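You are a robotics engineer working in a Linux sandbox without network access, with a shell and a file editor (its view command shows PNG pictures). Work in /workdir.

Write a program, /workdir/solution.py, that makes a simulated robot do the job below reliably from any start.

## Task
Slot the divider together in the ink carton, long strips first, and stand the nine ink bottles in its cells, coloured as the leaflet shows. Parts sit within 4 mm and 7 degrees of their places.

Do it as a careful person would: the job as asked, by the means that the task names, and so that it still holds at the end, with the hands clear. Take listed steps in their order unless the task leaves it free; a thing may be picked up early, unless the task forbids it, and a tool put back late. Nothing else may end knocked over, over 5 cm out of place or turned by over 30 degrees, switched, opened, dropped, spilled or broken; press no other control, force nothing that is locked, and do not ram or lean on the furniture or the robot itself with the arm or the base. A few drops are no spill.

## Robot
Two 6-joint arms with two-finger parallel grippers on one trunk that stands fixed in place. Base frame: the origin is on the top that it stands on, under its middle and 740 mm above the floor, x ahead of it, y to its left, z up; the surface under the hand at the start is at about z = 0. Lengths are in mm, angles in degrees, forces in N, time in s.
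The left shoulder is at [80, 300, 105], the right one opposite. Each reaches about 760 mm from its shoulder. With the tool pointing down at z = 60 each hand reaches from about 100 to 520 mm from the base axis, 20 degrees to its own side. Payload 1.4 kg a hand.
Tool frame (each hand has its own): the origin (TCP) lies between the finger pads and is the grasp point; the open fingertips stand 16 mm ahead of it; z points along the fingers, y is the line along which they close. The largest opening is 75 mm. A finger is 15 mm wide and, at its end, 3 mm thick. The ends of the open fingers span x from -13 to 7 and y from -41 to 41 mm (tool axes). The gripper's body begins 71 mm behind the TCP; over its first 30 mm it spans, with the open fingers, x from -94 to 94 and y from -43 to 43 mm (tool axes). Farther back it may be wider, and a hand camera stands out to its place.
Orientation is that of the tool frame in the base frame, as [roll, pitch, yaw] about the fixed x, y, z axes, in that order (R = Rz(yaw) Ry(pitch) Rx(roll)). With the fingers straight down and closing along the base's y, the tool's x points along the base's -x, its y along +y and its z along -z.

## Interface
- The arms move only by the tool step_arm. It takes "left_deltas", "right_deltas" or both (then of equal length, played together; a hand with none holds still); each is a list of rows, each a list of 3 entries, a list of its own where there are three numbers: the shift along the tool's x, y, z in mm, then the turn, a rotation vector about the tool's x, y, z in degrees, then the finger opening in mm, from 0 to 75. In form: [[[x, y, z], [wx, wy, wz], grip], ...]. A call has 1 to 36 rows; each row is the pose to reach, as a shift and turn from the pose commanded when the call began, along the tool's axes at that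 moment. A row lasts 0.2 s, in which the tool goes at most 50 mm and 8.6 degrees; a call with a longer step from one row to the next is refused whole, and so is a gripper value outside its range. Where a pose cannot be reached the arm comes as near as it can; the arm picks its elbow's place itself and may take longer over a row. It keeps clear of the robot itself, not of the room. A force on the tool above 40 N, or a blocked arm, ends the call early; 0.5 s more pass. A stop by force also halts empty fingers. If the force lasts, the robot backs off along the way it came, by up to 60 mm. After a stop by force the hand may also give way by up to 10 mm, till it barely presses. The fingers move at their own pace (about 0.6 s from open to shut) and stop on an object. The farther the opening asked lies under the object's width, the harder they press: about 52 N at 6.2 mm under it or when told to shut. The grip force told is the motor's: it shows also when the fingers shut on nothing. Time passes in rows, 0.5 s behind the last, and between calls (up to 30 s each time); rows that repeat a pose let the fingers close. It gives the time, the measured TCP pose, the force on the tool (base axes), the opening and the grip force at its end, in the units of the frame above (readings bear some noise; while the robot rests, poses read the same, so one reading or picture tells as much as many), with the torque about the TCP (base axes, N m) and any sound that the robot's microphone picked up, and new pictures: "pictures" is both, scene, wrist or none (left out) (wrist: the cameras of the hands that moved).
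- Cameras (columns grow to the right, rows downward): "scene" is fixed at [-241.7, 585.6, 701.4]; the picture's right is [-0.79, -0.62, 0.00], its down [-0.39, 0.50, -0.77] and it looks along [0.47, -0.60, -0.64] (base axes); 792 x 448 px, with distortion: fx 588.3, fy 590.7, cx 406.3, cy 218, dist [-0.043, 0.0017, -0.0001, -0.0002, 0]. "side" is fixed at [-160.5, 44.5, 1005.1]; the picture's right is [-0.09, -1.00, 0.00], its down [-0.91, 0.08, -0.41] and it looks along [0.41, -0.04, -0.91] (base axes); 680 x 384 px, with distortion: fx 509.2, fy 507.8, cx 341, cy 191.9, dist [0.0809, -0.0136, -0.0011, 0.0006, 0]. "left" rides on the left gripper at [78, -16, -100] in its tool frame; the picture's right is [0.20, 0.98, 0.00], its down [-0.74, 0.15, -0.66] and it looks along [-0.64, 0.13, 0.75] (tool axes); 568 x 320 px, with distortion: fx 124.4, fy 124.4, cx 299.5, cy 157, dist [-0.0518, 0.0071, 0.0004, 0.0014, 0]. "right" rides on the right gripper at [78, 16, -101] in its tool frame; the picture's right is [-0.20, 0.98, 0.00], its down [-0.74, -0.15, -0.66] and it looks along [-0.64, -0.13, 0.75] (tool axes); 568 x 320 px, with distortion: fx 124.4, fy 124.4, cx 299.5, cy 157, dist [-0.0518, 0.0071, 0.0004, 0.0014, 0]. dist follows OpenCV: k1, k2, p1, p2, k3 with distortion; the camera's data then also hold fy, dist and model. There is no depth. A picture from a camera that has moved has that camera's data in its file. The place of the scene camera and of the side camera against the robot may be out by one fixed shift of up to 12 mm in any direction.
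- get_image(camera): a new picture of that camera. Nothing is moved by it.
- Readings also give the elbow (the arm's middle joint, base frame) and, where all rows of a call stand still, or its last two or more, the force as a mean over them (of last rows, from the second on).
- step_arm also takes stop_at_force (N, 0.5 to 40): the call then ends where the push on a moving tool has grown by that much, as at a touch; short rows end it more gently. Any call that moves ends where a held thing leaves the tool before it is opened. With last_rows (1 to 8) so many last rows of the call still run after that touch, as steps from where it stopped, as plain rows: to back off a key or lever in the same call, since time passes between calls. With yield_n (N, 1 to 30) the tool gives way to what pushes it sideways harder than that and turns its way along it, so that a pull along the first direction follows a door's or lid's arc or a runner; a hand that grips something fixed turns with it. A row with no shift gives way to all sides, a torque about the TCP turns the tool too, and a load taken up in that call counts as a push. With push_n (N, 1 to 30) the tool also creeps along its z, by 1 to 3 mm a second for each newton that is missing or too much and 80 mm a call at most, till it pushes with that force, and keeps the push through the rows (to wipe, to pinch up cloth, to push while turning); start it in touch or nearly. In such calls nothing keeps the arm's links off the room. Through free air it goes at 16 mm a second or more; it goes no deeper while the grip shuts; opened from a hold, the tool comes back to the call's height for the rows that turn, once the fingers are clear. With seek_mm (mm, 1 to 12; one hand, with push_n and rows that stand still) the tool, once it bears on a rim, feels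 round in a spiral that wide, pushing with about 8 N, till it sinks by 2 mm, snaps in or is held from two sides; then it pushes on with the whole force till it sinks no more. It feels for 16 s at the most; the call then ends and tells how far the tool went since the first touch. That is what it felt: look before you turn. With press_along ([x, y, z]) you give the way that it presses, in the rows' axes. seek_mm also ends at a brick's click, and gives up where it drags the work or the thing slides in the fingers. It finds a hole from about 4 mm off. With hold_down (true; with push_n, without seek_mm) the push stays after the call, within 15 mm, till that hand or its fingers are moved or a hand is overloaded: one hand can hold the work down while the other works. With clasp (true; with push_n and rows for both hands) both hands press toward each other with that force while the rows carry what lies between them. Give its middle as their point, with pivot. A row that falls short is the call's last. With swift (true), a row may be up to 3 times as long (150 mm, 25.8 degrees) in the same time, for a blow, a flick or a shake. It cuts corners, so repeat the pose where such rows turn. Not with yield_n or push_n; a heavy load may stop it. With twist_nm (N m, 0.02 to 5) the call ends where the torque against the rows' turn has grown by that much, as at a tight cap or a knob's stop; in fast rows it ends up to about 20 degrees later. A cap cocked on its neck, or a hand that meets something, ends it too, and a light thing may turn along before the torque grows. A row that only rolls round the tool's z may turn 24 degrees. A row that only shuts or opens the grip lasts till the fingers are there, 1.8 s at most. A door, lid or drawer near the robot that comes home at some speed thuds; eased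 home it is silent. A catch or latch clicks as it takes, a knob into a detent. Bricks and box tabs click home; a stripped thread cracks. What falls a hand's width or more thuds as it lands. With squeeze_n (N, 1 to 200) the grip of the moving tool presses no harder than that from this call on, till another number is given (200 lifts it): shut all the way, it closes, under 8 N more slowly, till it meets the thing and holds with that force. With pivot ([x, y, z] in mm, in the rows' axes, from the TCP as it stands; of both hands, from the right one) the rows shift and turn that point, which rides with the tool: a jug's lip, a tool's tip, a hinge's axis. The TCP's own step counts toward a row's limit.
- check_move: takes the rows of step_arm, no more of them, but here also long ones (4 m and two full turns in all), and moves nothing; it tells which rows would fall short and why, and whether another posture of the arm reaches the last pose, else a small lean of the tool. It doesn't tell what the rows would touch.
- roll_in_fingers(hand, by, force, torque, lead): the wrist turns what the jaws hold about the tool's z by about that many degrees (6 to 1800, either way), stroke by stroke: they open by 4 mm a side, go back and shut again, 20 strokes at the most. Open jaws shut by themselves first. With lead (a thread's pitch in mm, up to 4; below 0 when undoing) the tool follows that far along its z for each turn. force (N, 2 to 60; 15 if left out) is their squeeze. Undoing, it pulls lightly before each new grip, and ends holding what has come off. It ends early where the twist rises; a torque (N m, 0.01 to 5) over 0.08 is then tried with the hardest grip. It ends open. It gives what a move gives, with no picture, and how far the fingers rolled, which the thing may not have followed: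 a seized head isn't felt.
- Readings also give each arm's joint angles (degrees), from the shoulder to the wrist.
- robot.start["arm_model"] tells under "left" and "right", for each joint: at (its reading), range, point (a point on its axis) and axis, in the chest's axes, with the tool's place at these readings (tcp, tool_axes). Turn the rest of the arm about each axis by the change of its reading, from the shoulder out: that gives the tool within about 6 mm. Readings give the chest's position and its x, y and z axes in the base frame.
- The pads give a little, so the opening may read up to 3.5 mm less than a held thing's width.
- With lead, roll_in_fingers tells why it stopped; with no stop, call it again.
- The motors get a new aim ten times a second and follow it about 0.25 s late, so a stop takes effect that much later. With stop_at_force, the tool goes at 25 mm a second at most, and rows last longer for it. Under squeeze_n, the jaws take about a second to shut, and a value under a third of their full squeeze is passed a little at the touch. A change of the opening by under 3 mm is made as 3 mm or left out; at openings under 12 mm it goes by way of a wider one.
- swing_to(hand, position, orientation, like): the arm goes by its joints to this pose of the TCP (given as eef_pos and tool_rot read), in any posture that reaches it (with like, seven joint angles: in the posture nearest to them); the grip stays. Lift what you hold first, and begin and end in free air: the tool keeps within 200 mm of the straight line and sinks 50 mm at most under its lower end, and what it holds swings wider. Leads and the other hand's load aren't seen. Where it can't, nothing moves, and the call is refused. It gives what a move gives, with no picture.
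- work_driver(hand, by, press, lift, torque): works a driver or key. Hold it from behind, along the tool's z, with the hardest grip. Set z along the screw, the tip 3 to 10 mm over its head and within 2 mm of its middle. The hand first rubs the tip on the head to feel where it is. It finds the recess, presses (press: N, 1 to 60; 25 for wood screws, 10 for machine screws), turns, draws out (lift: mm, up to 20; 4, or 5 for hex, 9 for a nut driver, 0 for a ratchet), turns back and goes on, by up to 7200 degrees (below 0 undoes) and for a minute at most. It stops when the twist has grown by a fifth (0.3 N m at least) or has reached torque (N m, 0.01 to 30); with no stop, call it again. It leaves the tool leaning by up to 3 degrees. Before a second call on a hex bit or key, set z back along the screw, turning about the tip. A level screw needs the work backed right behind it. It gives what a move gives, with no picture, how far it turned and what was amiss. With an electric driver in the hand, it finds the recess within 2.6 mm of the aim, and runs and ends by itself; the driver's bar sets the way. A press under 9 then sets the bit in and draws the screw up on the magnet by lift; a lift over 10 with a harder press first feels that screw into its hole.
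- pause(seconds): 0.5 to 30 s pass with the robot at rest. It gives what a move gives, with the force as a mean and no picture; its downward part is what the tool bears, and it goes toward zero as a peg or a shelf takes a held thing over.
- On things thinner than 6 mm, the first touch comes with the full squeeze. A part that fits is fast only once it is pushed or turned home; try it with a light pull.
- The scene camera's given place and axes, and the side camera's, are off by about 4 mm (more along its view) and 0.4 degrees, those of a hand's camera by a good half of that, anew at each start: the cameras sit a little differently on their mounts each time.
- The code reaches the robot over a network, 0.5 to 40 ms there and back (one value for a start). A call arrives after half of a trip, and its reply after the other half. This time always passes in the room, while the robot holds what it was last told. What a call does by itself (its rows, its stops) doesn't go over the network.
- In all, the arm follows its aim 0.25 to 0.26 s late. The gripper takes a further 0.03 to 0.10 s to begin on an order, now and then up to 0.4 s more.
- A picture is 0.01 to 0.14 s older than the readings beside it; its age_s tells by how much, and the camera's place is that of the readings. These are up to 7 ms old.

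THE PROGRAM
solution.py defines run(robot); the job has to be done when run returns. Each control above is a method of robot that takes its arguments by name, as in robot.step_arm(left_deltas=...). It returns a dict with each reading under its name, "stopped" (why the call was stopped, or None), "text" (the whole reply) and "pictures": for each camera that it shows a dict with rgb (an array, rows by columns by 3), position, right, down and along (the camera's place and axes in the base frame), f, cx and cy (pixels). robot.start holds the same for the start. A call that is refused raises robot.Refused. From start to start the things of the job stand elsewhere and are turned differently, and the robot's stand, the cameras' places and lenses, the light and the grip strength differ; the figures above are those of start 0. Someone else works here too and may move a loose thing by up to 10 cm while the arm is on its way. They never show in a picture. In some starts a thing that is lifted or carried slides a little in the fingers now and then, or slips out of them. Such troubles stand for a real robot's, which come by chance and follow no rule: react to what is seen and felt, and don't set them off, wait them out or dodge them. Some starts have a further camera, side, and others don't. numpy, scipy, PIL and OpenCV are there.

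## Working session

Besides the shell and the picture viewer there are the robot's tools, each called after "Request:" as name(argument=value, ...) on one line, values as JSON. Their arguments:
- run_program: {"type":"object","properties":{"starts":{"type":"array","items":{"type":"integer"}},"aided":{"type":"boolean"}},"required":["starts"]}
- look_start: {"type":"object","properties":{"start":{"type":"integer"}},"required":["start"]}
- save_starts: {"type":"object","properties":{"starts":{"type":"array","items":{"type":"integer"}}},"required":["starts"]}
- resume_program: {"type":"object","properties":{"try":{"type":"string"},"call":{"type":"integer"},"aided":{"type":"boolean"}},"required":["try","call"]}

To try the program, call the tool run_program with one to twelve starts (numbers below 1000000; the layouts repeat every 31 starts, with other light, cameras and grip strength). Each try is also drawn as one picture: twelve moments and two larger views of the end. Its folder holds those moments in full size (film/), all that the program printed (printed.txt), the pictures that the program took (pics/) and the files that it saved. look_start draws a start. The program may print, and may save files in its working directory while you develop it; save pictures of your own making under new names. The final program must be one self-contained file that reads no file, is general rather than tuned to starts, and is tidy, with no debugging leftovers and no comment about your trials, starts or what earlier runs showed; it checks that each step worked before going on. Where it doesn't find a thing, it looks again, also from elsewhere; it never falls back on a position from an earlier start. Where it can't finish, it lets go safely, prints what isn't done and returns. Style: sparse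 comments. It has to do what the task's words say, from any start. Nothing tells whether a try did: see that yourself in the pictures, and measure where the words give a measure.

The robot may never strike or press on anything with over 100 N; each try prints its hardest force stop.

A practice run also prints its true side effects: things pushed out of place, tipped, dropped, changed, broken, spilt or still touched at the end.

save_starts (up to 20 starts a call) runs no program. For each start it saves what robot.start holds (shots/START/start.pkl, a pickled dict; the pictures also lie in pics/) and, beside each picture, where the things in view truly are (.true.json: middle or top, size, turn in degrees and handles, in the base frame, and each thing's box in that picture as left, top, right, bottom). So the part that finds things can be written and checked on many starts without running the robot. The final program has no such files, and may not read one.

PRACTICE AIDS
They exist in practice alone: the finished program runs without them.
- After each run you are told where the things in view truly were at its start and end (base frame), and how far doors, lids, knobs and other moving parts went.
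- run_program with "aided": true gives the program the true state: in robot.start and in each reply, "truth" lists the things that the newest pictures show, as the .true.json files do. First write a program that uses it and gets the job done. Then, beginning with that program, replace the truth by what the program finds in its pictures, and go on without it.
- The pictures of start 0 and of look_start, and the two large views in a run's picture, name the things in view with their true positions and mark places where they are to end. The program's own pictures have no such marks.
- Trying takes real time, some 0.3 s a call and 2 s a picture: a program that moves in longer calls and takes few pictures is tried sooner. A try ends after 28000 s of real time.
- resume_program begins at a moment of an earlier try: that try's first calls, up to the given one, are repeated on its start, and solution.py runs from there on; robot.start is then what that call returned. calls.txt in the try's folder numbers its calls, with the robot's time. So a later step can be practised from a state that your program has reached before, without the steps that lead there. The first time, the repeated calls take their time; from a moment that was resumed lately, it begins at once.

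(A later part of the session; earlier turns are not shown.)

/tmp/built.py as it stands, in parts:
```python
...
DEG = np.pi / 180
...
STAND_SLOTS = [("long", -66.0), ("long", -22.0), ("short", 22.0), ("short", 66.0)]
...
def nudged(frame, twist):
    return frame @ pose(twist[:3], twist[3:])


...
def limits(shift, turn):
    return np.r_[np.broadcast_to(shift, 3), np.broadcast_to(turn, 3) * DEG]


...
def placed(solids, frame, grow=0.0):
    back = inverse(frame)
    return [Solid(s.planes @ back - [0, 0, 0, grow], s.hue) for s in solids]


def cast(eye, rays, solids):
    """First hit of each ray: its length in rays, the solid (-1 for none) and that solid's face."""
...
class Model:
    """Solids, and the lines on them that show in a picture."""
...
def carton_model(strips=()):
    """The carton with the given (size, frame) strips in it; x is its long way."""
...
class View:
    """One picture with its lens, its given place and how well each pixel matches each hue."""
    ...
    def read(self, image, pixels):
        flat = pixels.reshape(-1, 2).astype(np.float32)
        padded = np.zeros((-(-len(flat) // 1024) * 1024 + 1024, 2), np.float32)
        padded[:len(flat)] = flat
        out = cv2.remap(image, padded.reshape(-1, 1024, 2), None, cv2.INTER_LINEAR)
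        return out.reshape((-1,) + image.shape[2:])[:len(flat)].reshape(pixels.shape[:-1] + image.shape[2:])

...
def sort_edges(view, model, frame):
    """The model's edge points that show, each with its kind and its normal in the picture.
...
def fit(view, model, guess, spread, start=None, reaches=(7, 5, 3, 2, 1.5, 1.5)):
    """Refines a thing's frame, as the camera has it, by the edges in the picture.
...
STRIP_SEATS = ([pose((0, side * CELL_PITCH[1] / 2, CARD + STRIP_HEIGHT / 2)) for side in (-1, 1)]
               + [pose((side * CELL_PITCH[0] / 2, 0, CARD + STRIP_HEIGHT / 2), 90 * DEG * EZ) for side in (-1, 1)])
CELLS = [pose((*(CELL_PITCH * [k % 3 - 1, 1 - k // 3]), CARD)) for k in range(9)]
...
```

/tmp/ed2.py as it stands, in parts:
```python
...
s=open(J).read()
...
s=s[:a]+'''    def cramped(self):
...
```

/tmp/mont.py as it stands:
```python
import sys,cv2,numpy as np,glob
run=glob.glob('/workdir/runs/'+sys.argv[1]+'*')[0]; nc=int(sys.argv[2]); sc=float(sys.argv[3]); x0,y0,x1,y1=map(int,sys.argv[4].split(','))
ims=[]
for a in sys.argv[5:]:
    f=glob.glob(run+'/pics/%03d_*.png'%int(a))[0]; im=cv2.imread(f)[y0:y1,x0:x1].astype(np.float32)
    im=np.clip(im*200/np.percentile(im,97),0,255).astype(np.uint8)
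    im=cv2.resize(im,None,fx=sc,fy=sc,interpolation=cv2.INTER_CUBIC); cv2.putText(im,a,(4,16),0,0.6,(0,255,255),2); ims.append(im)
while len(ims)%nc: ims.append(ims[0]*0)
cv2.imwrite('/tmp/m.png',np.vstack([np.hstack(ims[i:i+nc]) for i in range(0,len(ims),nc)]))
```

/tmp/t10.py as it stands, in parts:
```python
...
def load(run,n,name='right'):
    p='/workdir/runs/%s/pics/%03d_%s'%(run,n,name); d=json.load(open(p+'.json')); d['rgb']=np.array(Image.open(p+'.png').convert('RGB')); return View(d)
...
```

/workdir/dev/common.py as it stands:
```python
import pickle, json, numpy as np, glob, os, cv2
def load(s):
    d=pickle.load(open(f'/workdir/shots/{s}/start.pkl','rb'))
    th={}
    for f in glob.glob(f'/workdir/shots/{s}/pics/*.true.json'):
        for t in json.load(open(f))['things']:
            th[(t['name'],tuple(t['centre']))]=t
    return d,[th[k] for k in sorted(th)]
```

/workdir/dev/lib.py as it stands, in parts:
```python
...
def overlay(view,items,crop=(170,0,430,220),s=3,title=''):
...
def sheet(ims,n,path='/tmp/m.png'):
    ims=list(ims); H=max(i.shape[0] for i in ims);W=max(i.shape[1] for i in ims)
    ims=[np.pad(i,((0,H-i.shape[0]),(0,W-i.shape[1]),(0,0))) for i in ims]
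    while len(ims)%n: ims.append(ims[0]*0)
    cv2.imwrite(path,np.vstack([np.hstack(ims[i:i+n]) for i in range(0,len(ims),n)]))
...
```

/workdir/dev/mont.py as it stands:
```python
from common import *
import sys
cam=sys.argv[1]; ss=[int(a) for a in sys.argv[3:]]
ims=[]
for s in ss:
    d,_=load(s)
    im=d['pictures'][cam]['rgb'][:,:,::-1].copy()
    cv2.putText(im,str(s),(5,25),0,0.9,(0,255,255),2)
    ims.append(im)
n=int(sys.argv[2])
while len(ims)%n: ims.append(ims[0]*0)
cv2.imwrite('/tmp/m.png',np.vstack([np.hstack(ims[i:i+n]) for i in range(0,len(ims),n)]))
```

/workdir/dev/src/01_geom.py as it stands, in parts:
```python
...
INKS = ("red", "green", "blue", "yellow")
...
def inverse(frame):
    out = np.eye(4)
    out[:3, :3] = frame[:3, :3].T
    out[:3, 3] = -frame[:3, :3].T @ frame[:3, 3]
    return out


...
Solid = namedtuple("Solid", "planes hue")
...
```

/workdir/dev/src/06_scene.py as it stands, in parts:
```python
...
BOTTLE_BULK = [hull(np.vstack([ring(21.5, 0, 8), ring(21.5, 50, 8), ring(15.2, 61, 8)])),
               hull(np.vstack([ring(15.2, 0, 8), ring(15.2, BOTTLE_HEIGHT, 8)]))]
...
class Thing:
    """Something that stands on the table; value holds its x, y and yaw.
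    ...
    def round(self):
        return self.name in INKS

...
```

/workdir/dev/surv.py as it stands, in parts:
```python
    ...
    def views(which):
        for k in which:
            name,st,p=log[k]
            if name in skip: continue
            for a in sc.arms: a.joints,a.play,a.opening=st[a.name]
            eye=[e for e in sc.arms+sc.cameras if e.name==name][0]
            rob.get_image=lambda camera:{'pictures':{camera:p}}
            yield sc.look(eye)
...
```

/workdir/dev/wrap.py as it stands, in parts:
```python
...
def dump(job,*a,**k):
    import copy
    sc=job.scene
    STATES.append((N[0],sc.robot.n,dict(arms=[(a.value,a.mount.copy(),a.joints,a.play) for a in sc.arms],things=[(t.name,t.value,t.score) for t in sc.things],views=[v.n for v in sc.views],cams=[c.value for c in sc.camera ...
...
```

View /tmp/m.png

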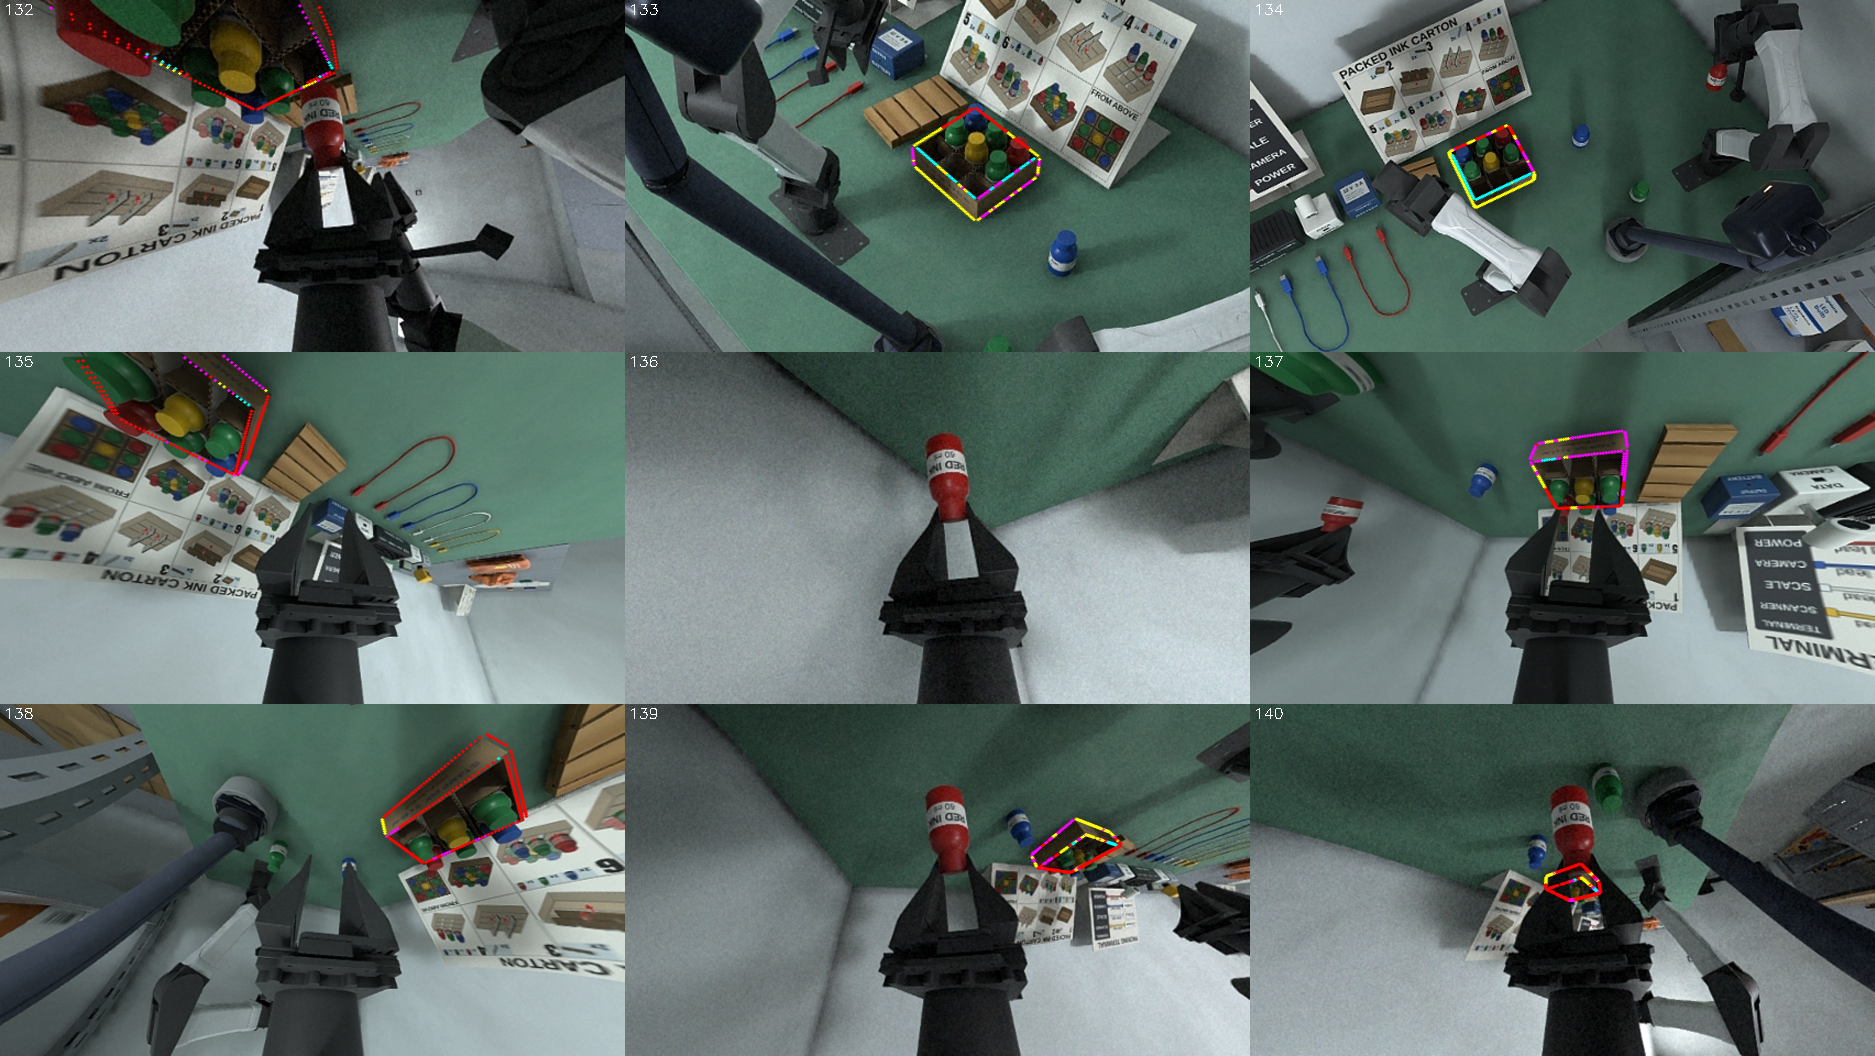

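```bash
cd /workdir/dev; cat src/05_plan.py; sed -n 400,492p src/07_job.py; cat src/02_models.py
```

```text
# ---------------------------------------------------------------- planning

# How the top of a lift may give way toward the arm: the angle, the height that it pivots about, and its cost.
LEANS = [(0, 0, 0), (5 * DEG, 0, 0.13), (12 * DEG, 0, 0.3), (25 * DEG, 0, 0.65), (20 * DEG, 170, 1.1),
         (2 * DEG, -600, 0.4), (3 * DEG, -800, 0.8)]


def hand_spheres(arm, opening):
    """The hand as spheres (x, y, z, radius) in the tool frame."""
    rows = [(x, side * (opening + thick) / 2, z, thick / 2) for side in (-1, 1) for z, thick, xs in [
        (14, 4, (5, -3)), (6, 4, (5, -4, -11)), (-3, 5, (4, -7, -18)), (-13, 7, (4, -11, -26)),
        (-25, 12, (1, -19, -38)), (-38, 17, (-1, -25, -50)), (-52, 24, (-5, -30, -55, -78))] for x in xs]
    rows += [(x, y, -77, 15) for x in (-81, -56, -31, -7) for y in (-29, 0, 29)]
    rows += [(-45, 0, -110, 35), (-45, 0, -160, 48), (15, 0, -100, 22), (52, 0, -105, 22)]
    return np.array(rows + [(91, 19 * np.sign(arm.mount[1, 3]), -115, 24)], float)


def body(arm, postures, spheres):
    """Centres and radii of the spheres that ride with the tool, then of the forearm's and the upper arm's."""
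    links = arm.links(postures)
    tool, pivots = links[..., 5, :, :] @ arm.tcp, arm.pivots(links)
    hand = spheres[:, :3] @ tool[..., :3, :3].swapaxes(-1, -2) + tool[..., None, :3, 3]
    limbs = [np.linspace(pivots[..., k, :], pivots[..., k - 1, :], count, endpoint=k == 2, axis=-2)
             for k, count in [(4, 2), (3, 5), (2, 8)]]
    return np.concatenate([hand] + limbs, -2), np.r_[spheres[:, 3], np.full(15, 45.0)]


def gap_to(solids, centres, radii):
    """The least gap between a set of spheres and the solids."""
    low, high = centres.reshape(-1, 3).min(0), centres.reshape(-1, 3).max(0)
    corners, gap = grid(*zip(low, high)), np.full(centres.shape[:-2], 60.0)
    for solid in solids:
        normals, offsets = solid.planes[:, :3].T, solid.planes[:, 3]
        if (corners @ normals + offsets).min(0).max() < 80:
            gap = np.minimum(gap, ((centres @ normals + offsets).max(-1) - radii).min(-1))
    return gap


def arm_bulk(arm, posture):
    centres, radii = body(arm, posture, hand_spheres(arm, arm.opening))
    points = centres[:, None] + radii[:, None, None] * grid(*[(-0.75, 0.75)] * 3)
    return [hull(points[part].reshape(-1, 3)) for part in (np.s_[:-15], np.s_[-15:-12], np.s_[-13:-7], np.s_[-8:])]


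def robot_bulk(arm, other):
    """The room that the robot keeps clear for both feet and for the other, parked arm."""
    own, far = (pose(each.points[0] * [1, 1, 0]) for each in (arm, other))
    plate, shoulder = box((-45, -116, 0), (45, 116, 64)), hull(np.vstack([ring(80, 0, 8), ring(80, 150, 8)]))
    return placed([plate], own) + placed([plate, shoulder], far) + placed(arm_bulk(other, PARKED), np.eye(4), 10.0)


def clearance(arm, postures, spheres, solids):
    """The least gap to the solids and to the robot itself, which goes by the joints' readings, for each posture."""
    centres, radii = body(arm, postures - arm.value, spheres)
    hand, upper = centres[..., :len(spheres), :], centres[..., None, -8:, :]
    own = np.linalg.norm(hand[..., None, :] - upper, axis=-1) - np.r_[np.full(7, 35), 58] - spheres[:, 3:]
    own = np.minimum(own.min((-1, -2)), gap_to(arm.keep_clear, centres[..., :-3, :], radii[:-3])) - arm.wariness
    return np.minimum(own, gap_to(solids, *body(arm, postures, spheres)))


def grasp(point, tilt):
    """A thing's frame in the tool's, if the fingers meet that point of it, swung toward its x by tilt."""
    return inverse(pose(point, (0, np.pi - tilt, 0)) @ pose((-1, 0, -8)))


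def column(arm, frame, heights, lean):
    """A thing's frames as it is lifted straight up; above the third height it leans toward the arm."""
    outward = unit((frame[:3, 3] - arm.points[0]) * [1, 1, 0])
    pivot, frames = frame[:3, 3] + lean[1] * EZ, []
    for height in heights:
        angle = lean[0] * max(height - heights[2], 0) / (heights[-1] - heights[2])
        frames.append(pose(pivot + height * EZ, np.cross(outward, EZ) * angle) @ pose(-pivot) @ frame)
    return np.array(frames)


def rate(arm, frames, carried, opening, load, solids):
    """The cost of each run of frames, infinite where the arm cannot hold a thing so.

    The first three frames of a run are close work and need more room; the load must be clear in the rest.
    """
    postures, room = arm.solve(frames @ inverse(carried))
    room = np.minimum(room[:, :3].min(1) - 1.5 * DEG, room.min(1))
    costs, usable = np.full(len(frames), np.inf), np.flatnonzero(room > 1 * DEG)
    if len(usable):
        gaps = clearance(arm, postures[usable], hand_spheres(arm, opening), solids).min(1)
        upper = frames[usable, 3:]
        if upper.size and load is not None:
            centres = load[:, :3] @ upper[..., :3, :3].swapaxes(-1, -2) + upper[..., None, :3, 3]
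            gaps = np.minimum(gaps, gap_to(solids, centres, load[:, 3]).min(1) + 3)
        strain = abs(postures[usable, 0, 4:] - CARRY[4:]) @ [1.0, 0.25] + 3 * np.exp(-room[usable] / (3 * DEG))
        costs[usable] = np.where(gaps > -1.5, strain + 5 * np.exp(-gaps / 4) + 2 * np.maximum(1 - gaps, 0), np.inf)
    return costs


def best_columns(arm, seats, heights, *hold):
    """For each of a thing's frames, the cheapest way to lift it from there, and that cost."""
    frames = np.array([[column(arm, seat, heights, lean) for lean in LEANS] for seat in seats])
    costs = rate(arm, frames.reshape(-1, len(heights), 4, 4), *hold).reshape(len(seats), -1)
    costs += [lean[2] for lean in LEANS]
    stretch = max(np.linalg.norm((seats[0][:3, 3] - arm.points[0])[:2]) - 400, 0) / 200
    return frames[np.arange(len(seats)), costs.argmin(1)], costs.min(1) + stretch


def route(arm, goal, spheres, solids):
    """Postures that lead to the goal, drawing in and up on the way as far as is needed."""
    def drawn(posture, share):
        return posture + share * (CARRY - posture) * [0, 1, 1, 1, 1, 0]

    start, options = arm.posture, []
    for first, second, late in itertools.product((0, 0.3, 0.6, 1), (0, 0.3, 0.6, 1), (0, 1)):
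        path = np.array([start, drawn(start, first), drawn(goal, second), goal])
        if late:
            path[1:3, 5] = 0
        dense = np.concatenate([np.linspace(a, b, n) for a, b, n in zip(path, path[1:], (8, 20, 8))])
        gaps = clearance(arm, dense, spheres, solids)
        length = abs(np.diff(path, axis=0)).max(1).sum()
        options.append((np.mean(np.exp(-np.maximum(gaps, -30) / 10)) + 0.02 * length, gaps.min(), gaps[0], path[1:]))
    _, least, first, path = min(options, key=lambda option: option[0])
    if least < min(first, 2.0) - 0.5:
        raise Failed("no clear way for the %s arm" % arm.name)
    return path
        bare, spine = functools.cache(self.scene.bare), np.outer([12, 30, 48, 66], EZ)

        def goal(arm, carried, solids, source):
            places, room = bare()
            shifts = places - source.value[:2]
            lengths = np.linalg.norm(shifts, axis=1)
            near = (room > 25) & (lengths > 35) & (lengths < 170) & (places % 20 == 0).all(1)
            if not near.any():
                return NO_LIFT
            ways = np.tile(source.frame, (near.sum(), 6, 1, 1))
            ways[..., :2, 3] += shifts[near, None] * np.linspace(0, 1, 6)[:, None]
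            centres = spine @ source.frame[:3, :3].T + ways[..., None, :3, 3]
            gaps = gap_to([solid for solid in solids if solid is not TABLE], centres, [20, 20, 19, 14])
            awkward = abs(np.linalg.norm(places[near] - arm.points[0, :2], axis=1) - 340)
            costs = (rate(arm, ways, carried, kind.wide, None, solids) + lengths[near] / 100 + awkward / 60
                     + 8 * np.exp(-gaps[:, -1] / 25) + 4 * np.exp(-room[near] / 30))
            costs[gaps.min(1) < np.minimum(gaps[:, 0], 3) - 1] = np.inf
            rest = Fallen(kind.ink, places[near][costs.argmin()], *source.value[2:])
            lift = self.plan_lift(arm, Part(kind, rest, np.eye(4)), carried, solids)
            return lift._replace(cost=lift.cost + costs.min())
        return goal

    def plan(self, part, goal, arms=None):
        """The best arm and grasp that take the part from where it is to the goal; None if there is none."""
        best, least, things = None, np.inf, self.scene.things
        if part.holder.name in INKS:
            self.scene.forget(part.holder)
        for arm in arms or self.scene.arms:
            solids = self.obstacles(arm, part.holder)
            for cost, carried in sorted(part.kind.grasps, key=lambda option: option[0]):
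                cost += 0.2 * (arm is not self.arm) + 0.5 * self.tried[arm, carried.tobytes()] ** 2
                pick = cost < least and self.plan_lift(arm, part, carried, solids)
                place = pick and cost + pick.cost < least and goal(arm, carried, solids, part.holder)
                if place and cost + pick.cost + place.cost < least:
                    least = cost + pick.cost + place.cost
                    best = Plan(least, arm, carried, part, pick, place)
        self.scene.things = things
        return best

    def goals(self, kind, target):
        """Where a part may go next, each with the way to hold it: to its seat, or else by way of the table."""
        seat = self.into(kind, target)
        if isinstance(kind, Strip):
            return [(kind, seat)]
        upright, by_body, to_drag = self.aside(kind, True, seat), BottleByBody(kind.ink), BottleToDrag(kind.ink)
        return [(BottleByCap(kind.ink), upright), (by_body, self.aside(by_body, False, upright)),
                (to_drag, self.into_open(to_drag)), (kind, seat), (kind, upright)]

    def parts(self, kind):
        """The parts that can be taken in this way, the likeliest first."""
        scene = self.scene
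        if isinstance(kind, Strip):
            return [Part(kind, scene.stand, slot_frame(slot)) for slot in self.slots[:1] if slot == len(self.strips)]
        upright = type(kind) is Bottle
        bottles = [bottle for bottle in scene.bottles if bottle.name == kind.ink and bottle.round == upright]
        bottles.sort(key=lambda b: np.linalg.norm(b.value[:2] - scene.carton.value[:2]) - 2000 * min(b.score, 0.8))
        return [Part(kind, bottle, np.eye(4)) for bottle in bottles]

    def choose(self, kind, target):
        for way, goal in self.goals(kind, target):
            plans = []
            for part in self.parts(way):
                plans += filter(None, [self.plan(part, goal)])
                if plans and plans[-1].cost < 4:
                    break
            if plans:
                return min(plans, key=lambda plan: plan.cost)
        self.stale = self.scene.upset = True
        raise Failed("no %s is in sight and in reach" % kind.name)

    def cramped(self):
        """Whether an empty cell lies so near an arm's foot that the hand can hardly get to it."""
        room, arm, cell = self.room(self.scene.carton)
        kind = Bottle(INKS[0])
        costs = (cost + self.into(kind, cell)(arm, carried, [TABLE], None).cost for cost, carried in kind.grasps)
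        return room < 160 and all(cost > 3.5 for cost in costs)

    def room(self, carton):
        """The least distance between an arm's foot and an empty cell, with that arm and that cell."""
        return min(((np.linalg.norm((carton.frame @ cell)[:2, 3] - arm.points[0, :2]), arm, cell)
                    for arm in self.scene.arms for cell in CELLS[self.filled:]), key=lambda option: option[0])

    def make_room(self):
        """A plan to draw the carton away from an arm's foot; None if there is no need or no way."""
        def goal(arm, carried, solids, source):
            return self.plan_lift(arm, Part(Wall(), rest, wall), carried, solids + rest.bulk())

        carton, options = self.scene.carton, []
        if len(self.strips) in (1, 2) or self.shifts > 2 or not self.cramped():
            return None
        others = [solid for solid in self.obstacles(self.scene.arms[0], carton) if solid is not TABLE]
        points = grid(*[np.linspace(-0.5, 0.5, 17) * side for side in CARTON[:2]], [15])
        for wall, length in itertools.product(WALLS, range(12, 37, 4)):

# ---------------------------------------------------------------- models of the things

OUTLINE, BRINK, FLUTES, STRIPE = range(4)
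FINGER_LINES = [((7.7, 1.2, 13), (7.7, 5.8, -12)), ((7.7, 7.6, -18), (7.7, 18.9, -45)), ((-60, 3.3, -40), (-8, 0, 13))]
Edges = namedtuple("Edges", "points tangents spans kinds owners")


class Model:
    """Solids, and the lines on them that show in a picture."""

    def __init__(self):
        self.solids, self.lines = [], []

    def add_box(self, low, high, hue="card", axes=(), frame=np.eye(4), trim=3.0):
        low, high = np.array(low, float), np.array(high, float)
        self.solids += placed([box(low, high, hue)], frame)
        for axis in axes:
            for corner in itertools.product(*[(low[k],) if k == axis else (low[k], high[k]) for k in range(3)]):
                end = np.array(corner)
                end[axis] = high[axis]
                self.add_line(apply(frame, corner), apply(frame, end), OUTLINE, trim)

    def add_line(self, start, end, kind, trim):
        length = np.linalg.norm(end - start)
        trim = min(trim, length / 2)
        count = int((length - 2 * trim) / 4.5) + 1
        for along in np.linspace(trim, length - trim, count):
            tangent = (end - start) / length
            self.lines.append((start + along * tangent, tangent, trim, kind, len(self.solids) - 1))

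    def add_strip(self, size, frame):
        half = np.array([STRIP_LENGTH[size], CARD, STRIP_HEIGHT]) / 2
        if size == "long":
            self.add_box(-half, half, "card", (0, 2), frame, trim=6.0)
        else:
            self.add_box(-half, half - 0.2 * EZ, "pale", (0, 2), frame, trim=6.0)
            self.add_box(half * [-1, -1, 1] - 0.2 * EZ, half, "card", (), frame)
        self.add_line(apply(frame, half * [-1, 0, 1]), apply(frame, half * [1, 0, 1]), FLUTES, 10.0)

    def edges(self, eye):
        return Edges(*map(np.array, zip(*self.lines)))


def carton_model(strips=()):
    """The carton with the given (size, frame) strips in it; x is its long way."""
    model = Model()
    x, y, z = CARTON * [0.5, 0.5, 1]
    for turn, (reach, width) in enumerate([(x, y), (y, x)] * 2):
        side = pose(turn=turn * 90 * DEG * EZ)
        model.add_box((reach - CARD, -width, 0), (reach, width, z), axes=(1,), frame=side, trim=5.0)
        model.add_line(*apply(side, [(reach, width, 0), (reach, width, z)]), OUTLINE, 5.0)
        model.add_line(*apply(side, [(reach - CARD - 0.3, s * (width - CARD), z) for s in (-1, 1)]), BRINK, 5.0)
    model.add_box((1 - x, 1 - y, 0), (x - 1, y - 1, CARD))
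    for line in CELL_PITCH[1] * np.array([-0.5, 0.5]):
        model.add_line(np.array([8 - x, line, CARD + 0.9]), np.array([x - 8, line, CARD + 0.9]), STRIPE, 5.0)
    model.solids += [solid for size, frame in strips for solid in placed(strip_model(size).solids, frame)]
    return model


def slot_frame(slot):
    return pose((0, STAND_SLOTS[slot][1], SLOT_FLOOR + STRIP_HEIGHT / 2))


def stand_model(slots):
    model = Model()
    model.add_box(STAND * [-0.5, -0.5, 0], STAND * [0.5, 0.5, 1], axes=(0, 1))
    for slot in slots:
        model.add_strip(STAND_SLOTS[slot][0], slot_frame(slot))
    return model


def strip_model(size):
    model = Model()
    model.add_strip(size, np.eye(4))
    return model


def ring(radius, z, count=16):
    angles = np.arange(count) * 2 * np.pi / count
    return np.c_[radius * np.cos(angles), radius * np.sin(angles), np.full(count, z)]


class BottleModel:
    """An ink bottle; its origin is the middle of its foot."""

    SHOULDER = [(20.0, 44.0), (19.3, 49.5), (17.3, 55.0), (14.0, 60.0)]
    # Rims as (radius, height, solid, half the arc in degrees), sides as (radius, height, slope, solid).
    RIMS = [(19.7, 0.5, 0, 75), (19.85, LABEL[0], 1, 66), (19.85, LABEL[1], 1, 75), (13.2, BOTTLE_HEIGHT, 3, 180)]
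    SIDES = ([(20.0, z, 0.0, 0) for z in (3, 7, 11, 15)] + [(13.5, z, 0.0, 3) for z in (65, 69, 73, 77)]
             + [(19.9, 42.5, 0.0, 2), (19.7, 46.5, 0.12, 2), (19.2, 49.5, 0.24, 2), (18.4, 52, 0.36, 2)])

    def __init__(self, ink):
        r = BOTTLE_RADIUS
        self.solids = [hull(np.vstack([ring(*step) for step in steps]), hue) for steps, hue in [
            ([(r, 0), (r, LABEL[0])], ink),
            ([(r, LABEL[0]), (r, LABEL[1])], "pale"),
            ([(r, LABEL[1])] + self.SHOULDER, ink),
            ([(CAP_RADIUS, 60), (CAP_RADIUS, BOTTLE_HEIGHT)], ink)]]

    def edges(self, eye):
        lines = []
        facing = np.arctan2(eye[1], eye[0])
        for radius, z, owner, reach in self.RIMS:
            for a in facing + np.linspace(-reach, reach, 15) * DEG + np.pi * (eye[2] < z < 1):
                out = np.array([np.cos(a), np.sin(a), 0])
                lines.append((radius * out + z * EZ, np.cross(EZ, out), 1.5, OUTLINE, owner))
        for radius, z, slope, owner in self.SIDES:
            cosine = (radius - slope * (eye[2] - z)) / max(np.hypot(eye[0], eye[1]), 1.0)
            if abs(cosine) < 0.9:
                for a in facing + np.array([-1, 1]) * np.arccos(cosine):
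                    out = np.array([np.cos(a), np.sin(a), 0])
                    lines.append((radius * out + z * EZ, unit(EZ - slope * out), 1.5, OUTLINE, owner))
        return Edges(*map(np.array, zip(*lines)))


class SeatedBottleModel(BottleModel):
    """A bottle in a cell, where its label lies in the dark."""

    RIMS = [(19.85, LABEL[1], 2, 75), (13.2, BOTTLE_HEIGHT, 3, 180), (13.2, BOTTLE_HEIGHT, 3, 168)]


def hand_solids(opening):
    """Fingers and gripper body in the tool frame."""
    finger = np.array([(x, y, z) for x, z, thick in [(7, 16, 3), (-5, 16, 3), (7, -55, 24), (7, -70, 24),
                                                      (-90, -55, 24), (-90, -70, 24)] for y in (0, thick)], float)
    fingers = [hull((finger + [0, opening / 2, 0]) * [1, side, 1]) for side in (-1, 1)]
    return fingers + [box((-95, -43, -90), (8, 43, -64), "pale")]


def finger_model(opening):
    """The fingers' outlines as the hand's own camera sees them, in the tool frame."""
    model = Model()
    for side in (-1, 1):
        for line in FINGER_LINES:
            model.add_line(*((np.array(line) + [0, opening / 2, 0]) * [1, side, 1])[::-side], BRINK, 2.0)
    return model
```

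```bash
cd /workdir/dev; ls ../runs/047_start626/pics/*.png | xargs -n1 basename | tail -52 | tr '\n' ' '
```

```text
402_left.png 404_left.png 406_left.png 410_left.png 415_left.png 418_left.png 421_left.png 423_left.png 427_left.png 432_left.png 435_right.png 437_right.png 440_right.png 445_right.png 449_right.png 451_right.png 459_scene.png 460_side.png 461_left.png 462_right.png 464_left.png 466_left.png 469_right.png 471_right.png 476_right.png 478_right.png 486_scene.png 487_side.png 488_left.png 489_right.png 491_left.png 493_left.png 496_right.png 498_right.png 502_right.png 509_scene.png 510_side.png 511_left.png 512_right.png 514_left.png 516_left.png 519_right.png 521_right.png 525_right.png 537_right.png 541_left.png 543_left.png 546_left.png 552_left.png 558_left.png 562_left.png 573_left.png 
```

```bash
cd /workdir/dev; PYTHONPATH=.:$PYTHONPATH python /tmp/mont.py 047_start626 3 1.1 0,0,568,320 449 451 476 478 502 525 537 552 558
```

```text
(no output)
```

View /tmp/m.png

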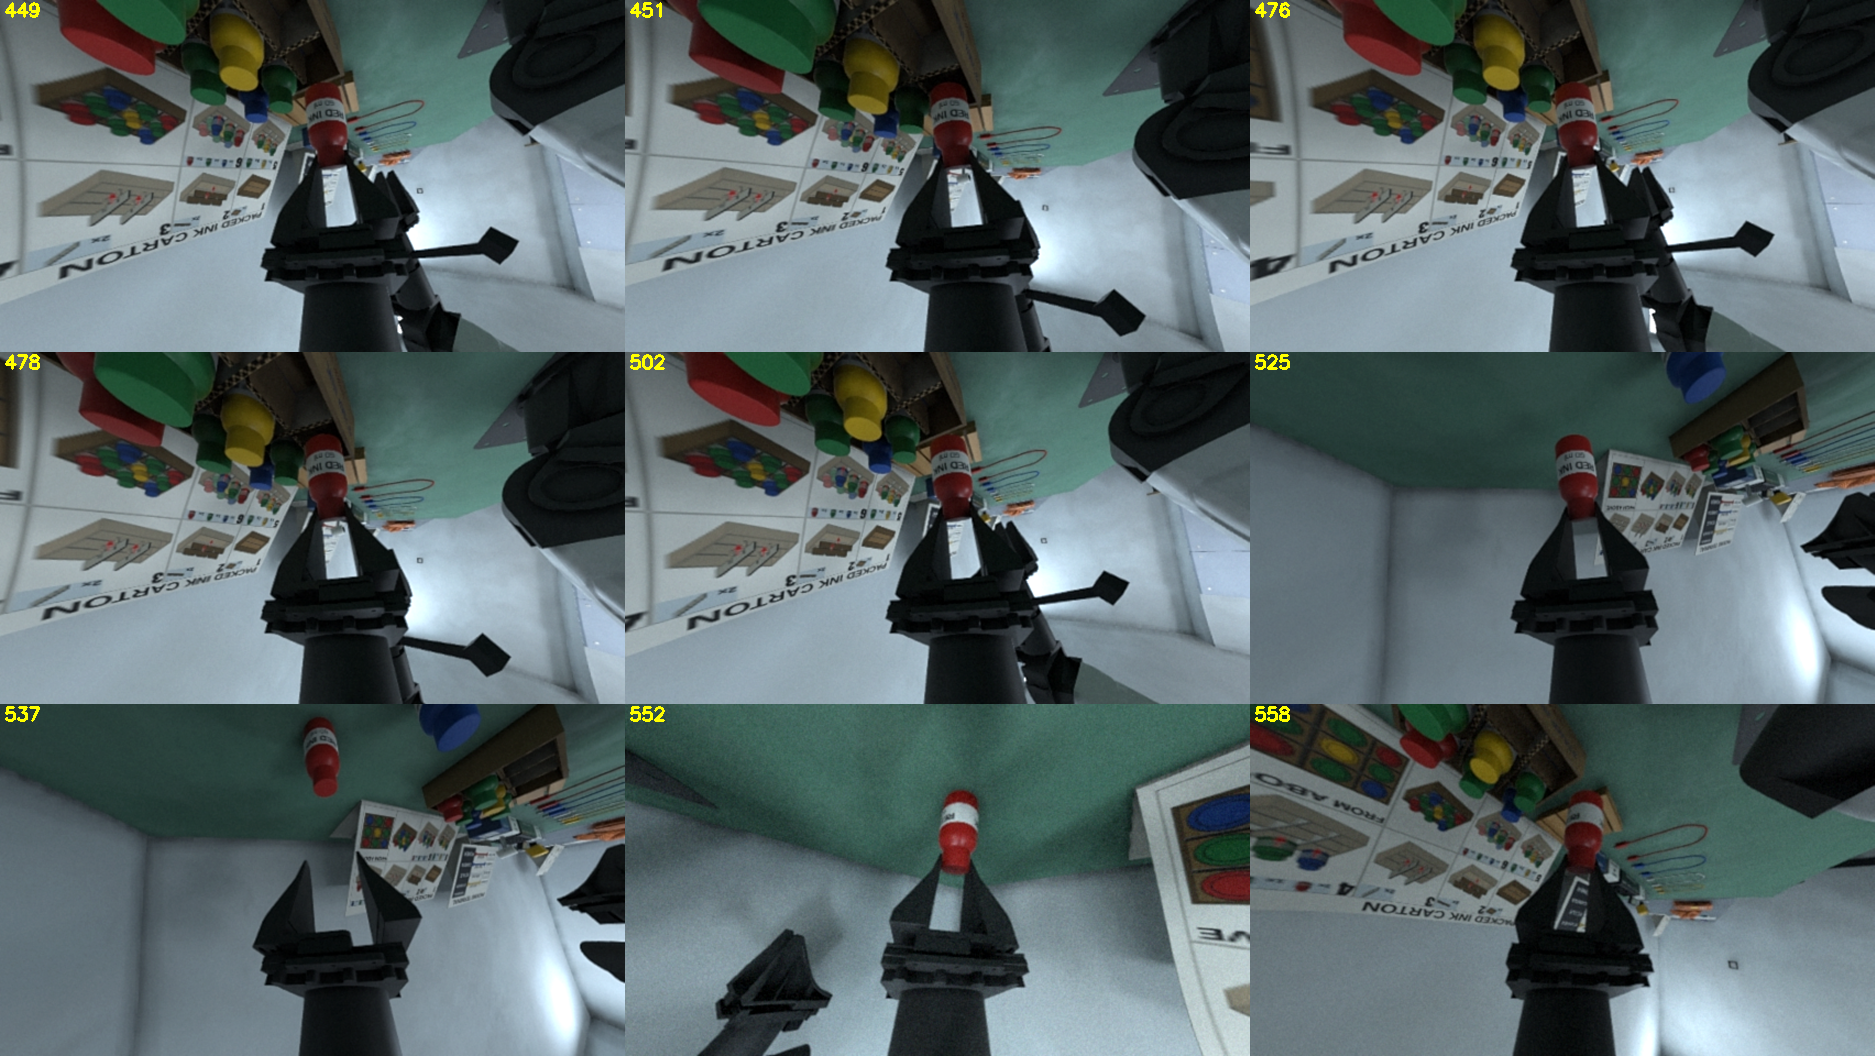

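```bash
cd /workdir/dev; cat src/01_geom.py | sed -n 50,140p; cat > /tmp/q4.py <<'EOF'
from see import *
import re
out=[]
for d in sorted(glob.glob('/workdir/runs/04[16]_*')+glob.glob('/workdir/runs/03[12]_*')):
    run=d.split('/')[-1]
    try: V,FT=pickle.load(open(d+'/views.pkl','rb'))
    except Exception as e: continue
    tr=open(d+'/trace.txt').read()
    info={int(m[1]):(float(m[2]),int(m[3]),m[4]) for m in re.finditer(r'pic (\d+) carton out [\d.]+ sup ([\d.]+) n (\d+) .*?rel (.*)',tr)}
    held={n for n,tag,*_ in FT if tag=='held'}
    V={v[0]:v for v in V}
    for n,tag,(cls,hue,lines,solids),fr,front,extra in FT:
        if tag!='carton' or n not in held or n not in info: continue
        _,name,rgb,focal,centre,dist,frame,truth=V[n]
        v=View.__new__(View); v.rgb=np.zeros((320,568,1),np.uint8); v.focal,v.centre,v.dist=focal,centre,dist; v.in_front=[Solid(*s) for s in front]
        m=Model(); m.lines=lines; m.solids=[Solid(*s) for s in solids]
        mk=sort_edges(v,m,fr)
        try: z=float(info[n][2].split()[2])
        except: z=-1
        out.append((run,n,*info[n][:2],len(mk.points),inverse(fr)[:3,3],z,fr,sum(s[1] in INKS for s in front)))
pickle.dump(out,open('/tmp/q4.pkl','wb'))
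sup=np.array([o[2] for o in out]); cnt=np.array([o[3] for o in out]); mk=np.array([o[4] for o in out]); h=np.array([o[5][2] for o in out])
print(len(out))
for lo,hi in [(0,30),(30,50),(50,70),(70,90),(90,120),(120,160),(160,400)]:
    k=(mk>=lo)&(mk<hi); print('marks',lo,hi,k.sum(),np.percentile(sup[k],[0,1,5,25,50]).round(2) if k.any() else '', np.mean(sup[k]<0.7).round(3))
for lo,hi in [(0,110),(110,130),(130,150),(150,170),(170,200),(200,400)]:
    k=(h>=lo)&(h<hi); print('height',lo,hi,k.sum(),np.percentile(sup[k],[0,1,5,25,50]).round(2) if k.any() else '', np.mean(sup[k]<0.7).round(3))
for o in out:
    if o[2]<0.7 and o[6]>30: print(o[:5],o[5].round(),o[6])
EOF
PYTHONPATH=.:$PYTHONPATH timeout 550 python /tmp/q4.py
```

```text
    return Rotation.from_matrix(matrix).as_rotvec()


def pose(shift=(0, 0, 0), turn=(0, 0, 0)):
    out = np.eye(4)
    out[:3, :3], out[:3, 3] = rotation(turn), shift
    return out


def on_table(x, y, yaw=0.0):
    return pose((x, y, 0), (0, 0, yaw))


def nudged(frame, twist):
    return frame @ pose(twist[:3], twist[3:])


def between(frame, other):
    """The shift and turn, in the first frame's axes, that lead to the other frame."""
    step = inverse(frame) @ other
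    return np.r_[step[:3, 3], rotvec(step[:3, :3])]


def inverse(frame):
    out = np.eye(4)
    out[:3, :3] = frame[:3, :3].T
    out[:3, 3] = -frame[:3, :3].T @ frame[:3, 3]
    return out


def limits(shift, turn):
    return np.r_[np.broadcast_to(shift, 3), np.broadcast_to(turn, 3) * DEG]


def apply(frame, points):
    return np.asarray(points) @ frame[:3, :3].T + frame[:3, 3]


def unit(vectors):
    return vectors / np.maximum(np.linalg.norm(vectors, axis=-1, keepdims=True), 1e-9)


def wrapped(angle, period=2 * np.pi):
    return (angle + period / 2) % period - period / 2


def grid(*axes):
    return np.stack(np.meshgrid(*axes, indexing="ij"), -1).reshape(-1, len(axes))


# A convex solid is a set of planes (n, d) with n.p + d <= 0 inside.
Solid = namedtuple("Solid", "planes hue")


def hull(points, hue="pale"):
    planes = ConvexHull(np.asarray(points, float)).equations
    return Solid(planes[np.unique(planes.round(5), axis=0, return_index=True)[1]], hue)


def box(low, high, hue="card"):
    normals = np.vstack([np.eye(3), -np.eye(3)])
    return Solid(np.c_[normals, np.r_[-np.asarray(high, float), low]], hue)


def placed(solids, frame, grow=0.0):
    back = inverse(frame)
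    return [Solid(s.planes @ back - [0, 0, 0, grow], s.hue) for s in solids]


def cast(eye, rays, solids):
    """First hit of each ray: its length in rays, the solid (-1 for none) and that solid's face."""
    shape, rays = rays.shape[:-1], rays.reshape(-1, 3)
    length, which, face = np.full(len(rays), np.inf), np.full(len(rays), -1), np.full(len(rays), -1)
    for i, solid in enumerate(solids):
        slope = rays @ solid.planes[:, :3].T
        slope[slope == 0] = 1e-12
        cross = -(solid.planes[:, :3] @ eye + solid.planes[:, 3]) / slope
        entries = np.where(slope < 0, cross, -np.inf)
        enter = entries.max(1)
        hit = (enter < np.where(slope > 0, cross, np.inf).min(1)) & (enter > 0) & (enter < length)
        length[hit], which[hit], face[hit] = enter[hit], i, entries.argmax(1)[hit]
    return length.reshape(shape), which.reshape(shape), face.reshape(shape)

3448
marks 0 30 57 [0.   0.   0.   0.54 0.79] 0.404
marks 30 50 72 [0.62 0.64 0.78 0.87 0.93] 0.042
marks 50 70 130 [0.64 0.68 0.75 0.88 0.93] 0.015
marks 70 90 292 [0.63 0.66 0.74 0.89 0.96] 0.024
marks 90 120 554 [0.67 0.71 0.82 0.93 0.96] 0.011
marks 120 160 910 [0.64 0.72 0.83 0.91 0.95] 0.005
marks 160 400 1433 [0.64 0.79 0.88 0.95 0.98] 0.004
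height 0 110 53 [0.   0.   0.   0.78 0.86] 0.113
height 110 130 139 [0.   0.43 0.67 0.88 0.94] 0.065
height 130 150 711 [0.35 0.67 0.82 0.93 0.96] 0.014
height 150 170 800 [0.5  0.69 0.85 0.93 0.96] 0.011
height 170 200 910 [0.62 0.69 0.83 0.93 0.97] 0.012
height 200 400 835 [0.63 0.71 0.8  0.93 0.96] 0.008
('031_start214', 22, 0.67, 150, 226) [-111.  -10.  159.] 59.0
('031_start237', 167, 0.64, 97, 141) [ -16. -162.  240.] 88.3
('031_start237', 183, 0.68, 74, 95) [   6. -166.  186.] 53.8
('031_start237', 185, 0.69, 69, 90) [   5. -155.  188.] 46.1
('031_start237', 186, 0.69, 75, 96) [   6. -167.  187.] 58.4
('031_start237', 187, 0.68, 70, 92) [   8. -167.  175.] 47.7
('031_start237', 189, 0.68, 73, 93) [   7. -166.  188.] 59.2
('031_start237', 194, 0.67, 76, 96) [   7. -164.  179.] 47.0
('032_start237', 16, 0.66, 152, 228) [-95. -39. 169.] 56.6
('032_start237', 182, 0.69, 114, 159) [ -15. -160.  239.] 91.1
('032_start239', 200, 0.67, 56, 68) [ -43. -137.  170.] 59.3
('032_start242', 227, 0.64, 41, 63) [ 37.  90. 203.] 96.9
('032_start242', 228, 0.65, 39, 49) [ 35.  70. 181.] 57.7
('032_start242', 229, 0.62, 35, 46) [ 35.  69. 170.] 48.3
('032_start245', 226, 0.61, 19, 28) [-70. -36. 158.] 35.3
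('041_start487', 64, 0.69, 95, 134) [-100.  -73.  135.] 34.2
('041_start487', 193, 0.67, 59, 78) [ -43. -138.  159.] 46.3
('046_start20', 16, 0.65, 150, 230) [-101.  -40.  175.] 57.5
('046_start20', 122, 0.68, 61, 82) [   9. -115.  161.] 35.9
('046_start20', 130, 0.68, 118, 157) [ -67. -154.  238.] 90.5
('046_start20', 153, 0.63, 59, 88) [   9. -155.  221.] 89.7
('046_start207', 60, 0.64, 103, 183) [  16. -125.  112.] 55.6
('046_start414', 41, 0.65, 150, 198) [ 79.  37. 167.] 54.6
('046_start414', 125, 0.68, 115, 149) [-111.   12.  240.] 92.7
('046_start414', 158, 0.63, 50, 75) [-107.  -34.  240.] 91.8
('046_start414', 176, 0.69, 32, 41) [-59. -35. 179.] 32.2
('046_start452', 28, 0.69, 136, 215) [-82.  37. 159.] 57.7
```

```bash
cd /workdir/dev; cat /tmp/v1.py | head -30; grep -n "def overlay" -A28 lib.py; cat > /tmp/q5.py <<'EOF'
from see import *
import json
def pic(run,n):
    f=glob.glob('/workdir/runs/%s/pics/%03d_*.png'%(run,n))[0]; j=json.load(open(f[:-3]+'json')); j['rgb']=cv2.imread(f)[...,::-1].copy()
    v=View(j); v.name=f.split('_')[-1][:-4]; return v
strips=[(size,seat) for (size,_),seat in zip(STAND_SLOTS,STRIP_SEATS)]
chart='blue green red green yellow green'.split()
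ims=[]
for n in (449,451,476,478,502,558):
    v=pic('047_start626',n)
    t=Thing('carton',carton_model(strips),[319,188,-94*DEG])
    for ink,cell in zip(chart,CELLS): t.contents+=[s._replace(hue=ink) for s in placed(BOTTLE_BULK,cell)]
    v.in_front=placed(placed(t.contents,t.frame,1.5),inverse(v.frame))
    best=None
    rng=np.random.default_rng(0)
    for k in range(40):
        g=inverse(nudged(v.frame,rng.normal(size=6)*limits(6,2)*(k>0)))@t.frame
        v.in_front=placed(t.contents,g,1.5)
        f=fit(v,t.model,g,np.diag(limits(6,2)**2))
        if best is None or f.count*f.support>best.count*best.support: best=f
    v.in_front=placed(t.contents,best.frame,1.5)
    print(n,v.cast.round(2),'%.2f'%v.level,'%.2f'%best.support,best.count,inverse(best.frame)[:3,3].round())
    v.rgb=np.clip(v.rgb*2.2,0,255); v.level+=np.log(2.2)
    ims.append(overlay(v,[(t.model,best.frame)],(60,0,380,130),2.9,str(n)))
sheet(ims,2)
EOF
PYTHONPATH=.:$PYTHONPATH timeout 550 python /tmp/q5.py
```

```text
from lib import *
import json,glob
from PIL import Image
def pic(run,n):
    f=glob.glob('/workdir/runs/%s/pics/%03d_*.png'%(run,n))[0]; d=json.load(open(f[:-3]+'json')); d['rgb']=np.asarray(Image.open(f).convert('RGB')); return View(d)
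if __name__=='__main__':
    R='033_start254'; v=pic(R,176); kind=Bottle('blue')
    th=standing('blue',(116,160)); val,s=th.seek(v,40,0); print(val,s)
    f=fit(v,kind.model,inverse(v.frame)@on_table(*val),np.diag(limits(10,(4,4,.01))**2)); print(f.support,f.count)
    mount=inverse(View(dict(rgb=v.rgb,f=1,cx=0,cy=0,position=[78,-16,-100],right=[0.20,0.98,0],down=[-0.74,0.15,-0.66],along=[-0.64,0.13,0.75])).frame)
    fr=f.frame; c=inverse(mount)@fr
    # yaw so that y is the closing line
    a=np.arctan2(c[1,0],c[1,1]); fr=fr@pose(turn=-a*EZ); c=inverse(mount)@fr; print(c.round(2)); print('tcp in bottle',inverse(c)[:3,3])
    hand=placed(hand_solids(27),mount,2.0)
    v=pic(R,179); v.in_front=hand; tr=Outline(v,kind,fr); ims=[]
    for n in (179,184,186,191,193,201,208,214):
        v=pic(R,n); v.in_front=hand
        f2,m=tr.find(v,fr,apply(inverse(c),8*EZ)); print(n,'%.2f'%m,show6(between(fr,f2)))
        ims.append(overlay(v,[(kind.model,f2)],(255,70,350,170),3.5,str(n)))
        if m>0.55: fr=f2; c=inverse(mount)@fr
    sheet(ims,4)
6:def overlay(view,items,crop=(170,0,430,220),s=3,title=''):
7-    x0,y0,x1,y1=crop
8-    im=view.rgb[y0:y1,x0:x1,::-1]; im=np.clip(im*min(3,220/np.percentile(im,99.5)),0,255).astype(np.uint8)
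9-    im=cv2.resize(im,None,fx=s,fy=s,interpolation=cv2.INTER_CUBIC)
10-    for model,frame in items:
11-        mk=sort_edges(view,model,frame)
12-        if not len(mk.points): continue
13-        o,w=find_edges(view,mk,1.5)
14-        for u,k,oo,ww in zip(mk.pixels,mk.kinds,o,w):
15-            c=(0,0,255) if ww==0 else (255,0,255) if abs(oo)>0.8 else [(0,255,255),(255,255,0),(0,255,0),(255,255,255)][k]
16-            cv2.circle(im,(int(((u[0]-x0+.5)*s-.5)*16),int(((u[1]-y0+.5)*s-.5)*16)),16,c,-1,cv2.LINE_AA,4)
17-    cv2.putText(im,title,(3,14),0,0.5,(255,255,255),1)
18-    return im
19-def sheet(ims,n,path='/tmp/m.png'):
20-    ims=list(ims); H=max(i.shape[0] for i in ims);W=max(i.shape[1] for i in ims)
21-    ims=[np.pad(i,((0,H-i.shape[0]),(0,W-i.shape[1]),(0,0))) for i in ims]
22-    while len(ims)%n: ims.append(ims[0]*0)
23-    cv2.imwrite(path,np.vstack([np.hstack(ims[i:i+n]) for i in range(0,len(ims),n)]))
24-def pose_of(r,h):
25-    T=np.eye(4); T[:3,:3]=Rotation.from_euler('xyz',r[h+'_tool_rot'],degrees=True).as_matrix(); T[:3,3]=r[h+'_eef_pos']; return T
26-def show6(v): return np.r_[v[:3],np.degrees(v[3:])]
27-LOG=[]
28-def DEBUG(*a): print(*a)
29-def yaw_of(frame): return np.arctan2(frame[1, 0], frame[0, 0])
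449 [0.08 0.06] 3.32 0.63 52 [  71. -101.  177.]
451 [0.07 0.06] 3.70 0.63 47 [  67. -104.  143.]
476 [0.09 0.06] 3.85 0.69 40 [ 69. -95. 181.]
478 [0.08 0.06] 3.75 0.63 48 [  82. -106.  142.]
502 [0.08 0.07] 3.49 0.65 53 [  72. -102.  181.]
558 [0.02 0.03] 4.11 0.94 79 [   2. -158.  225.]
```

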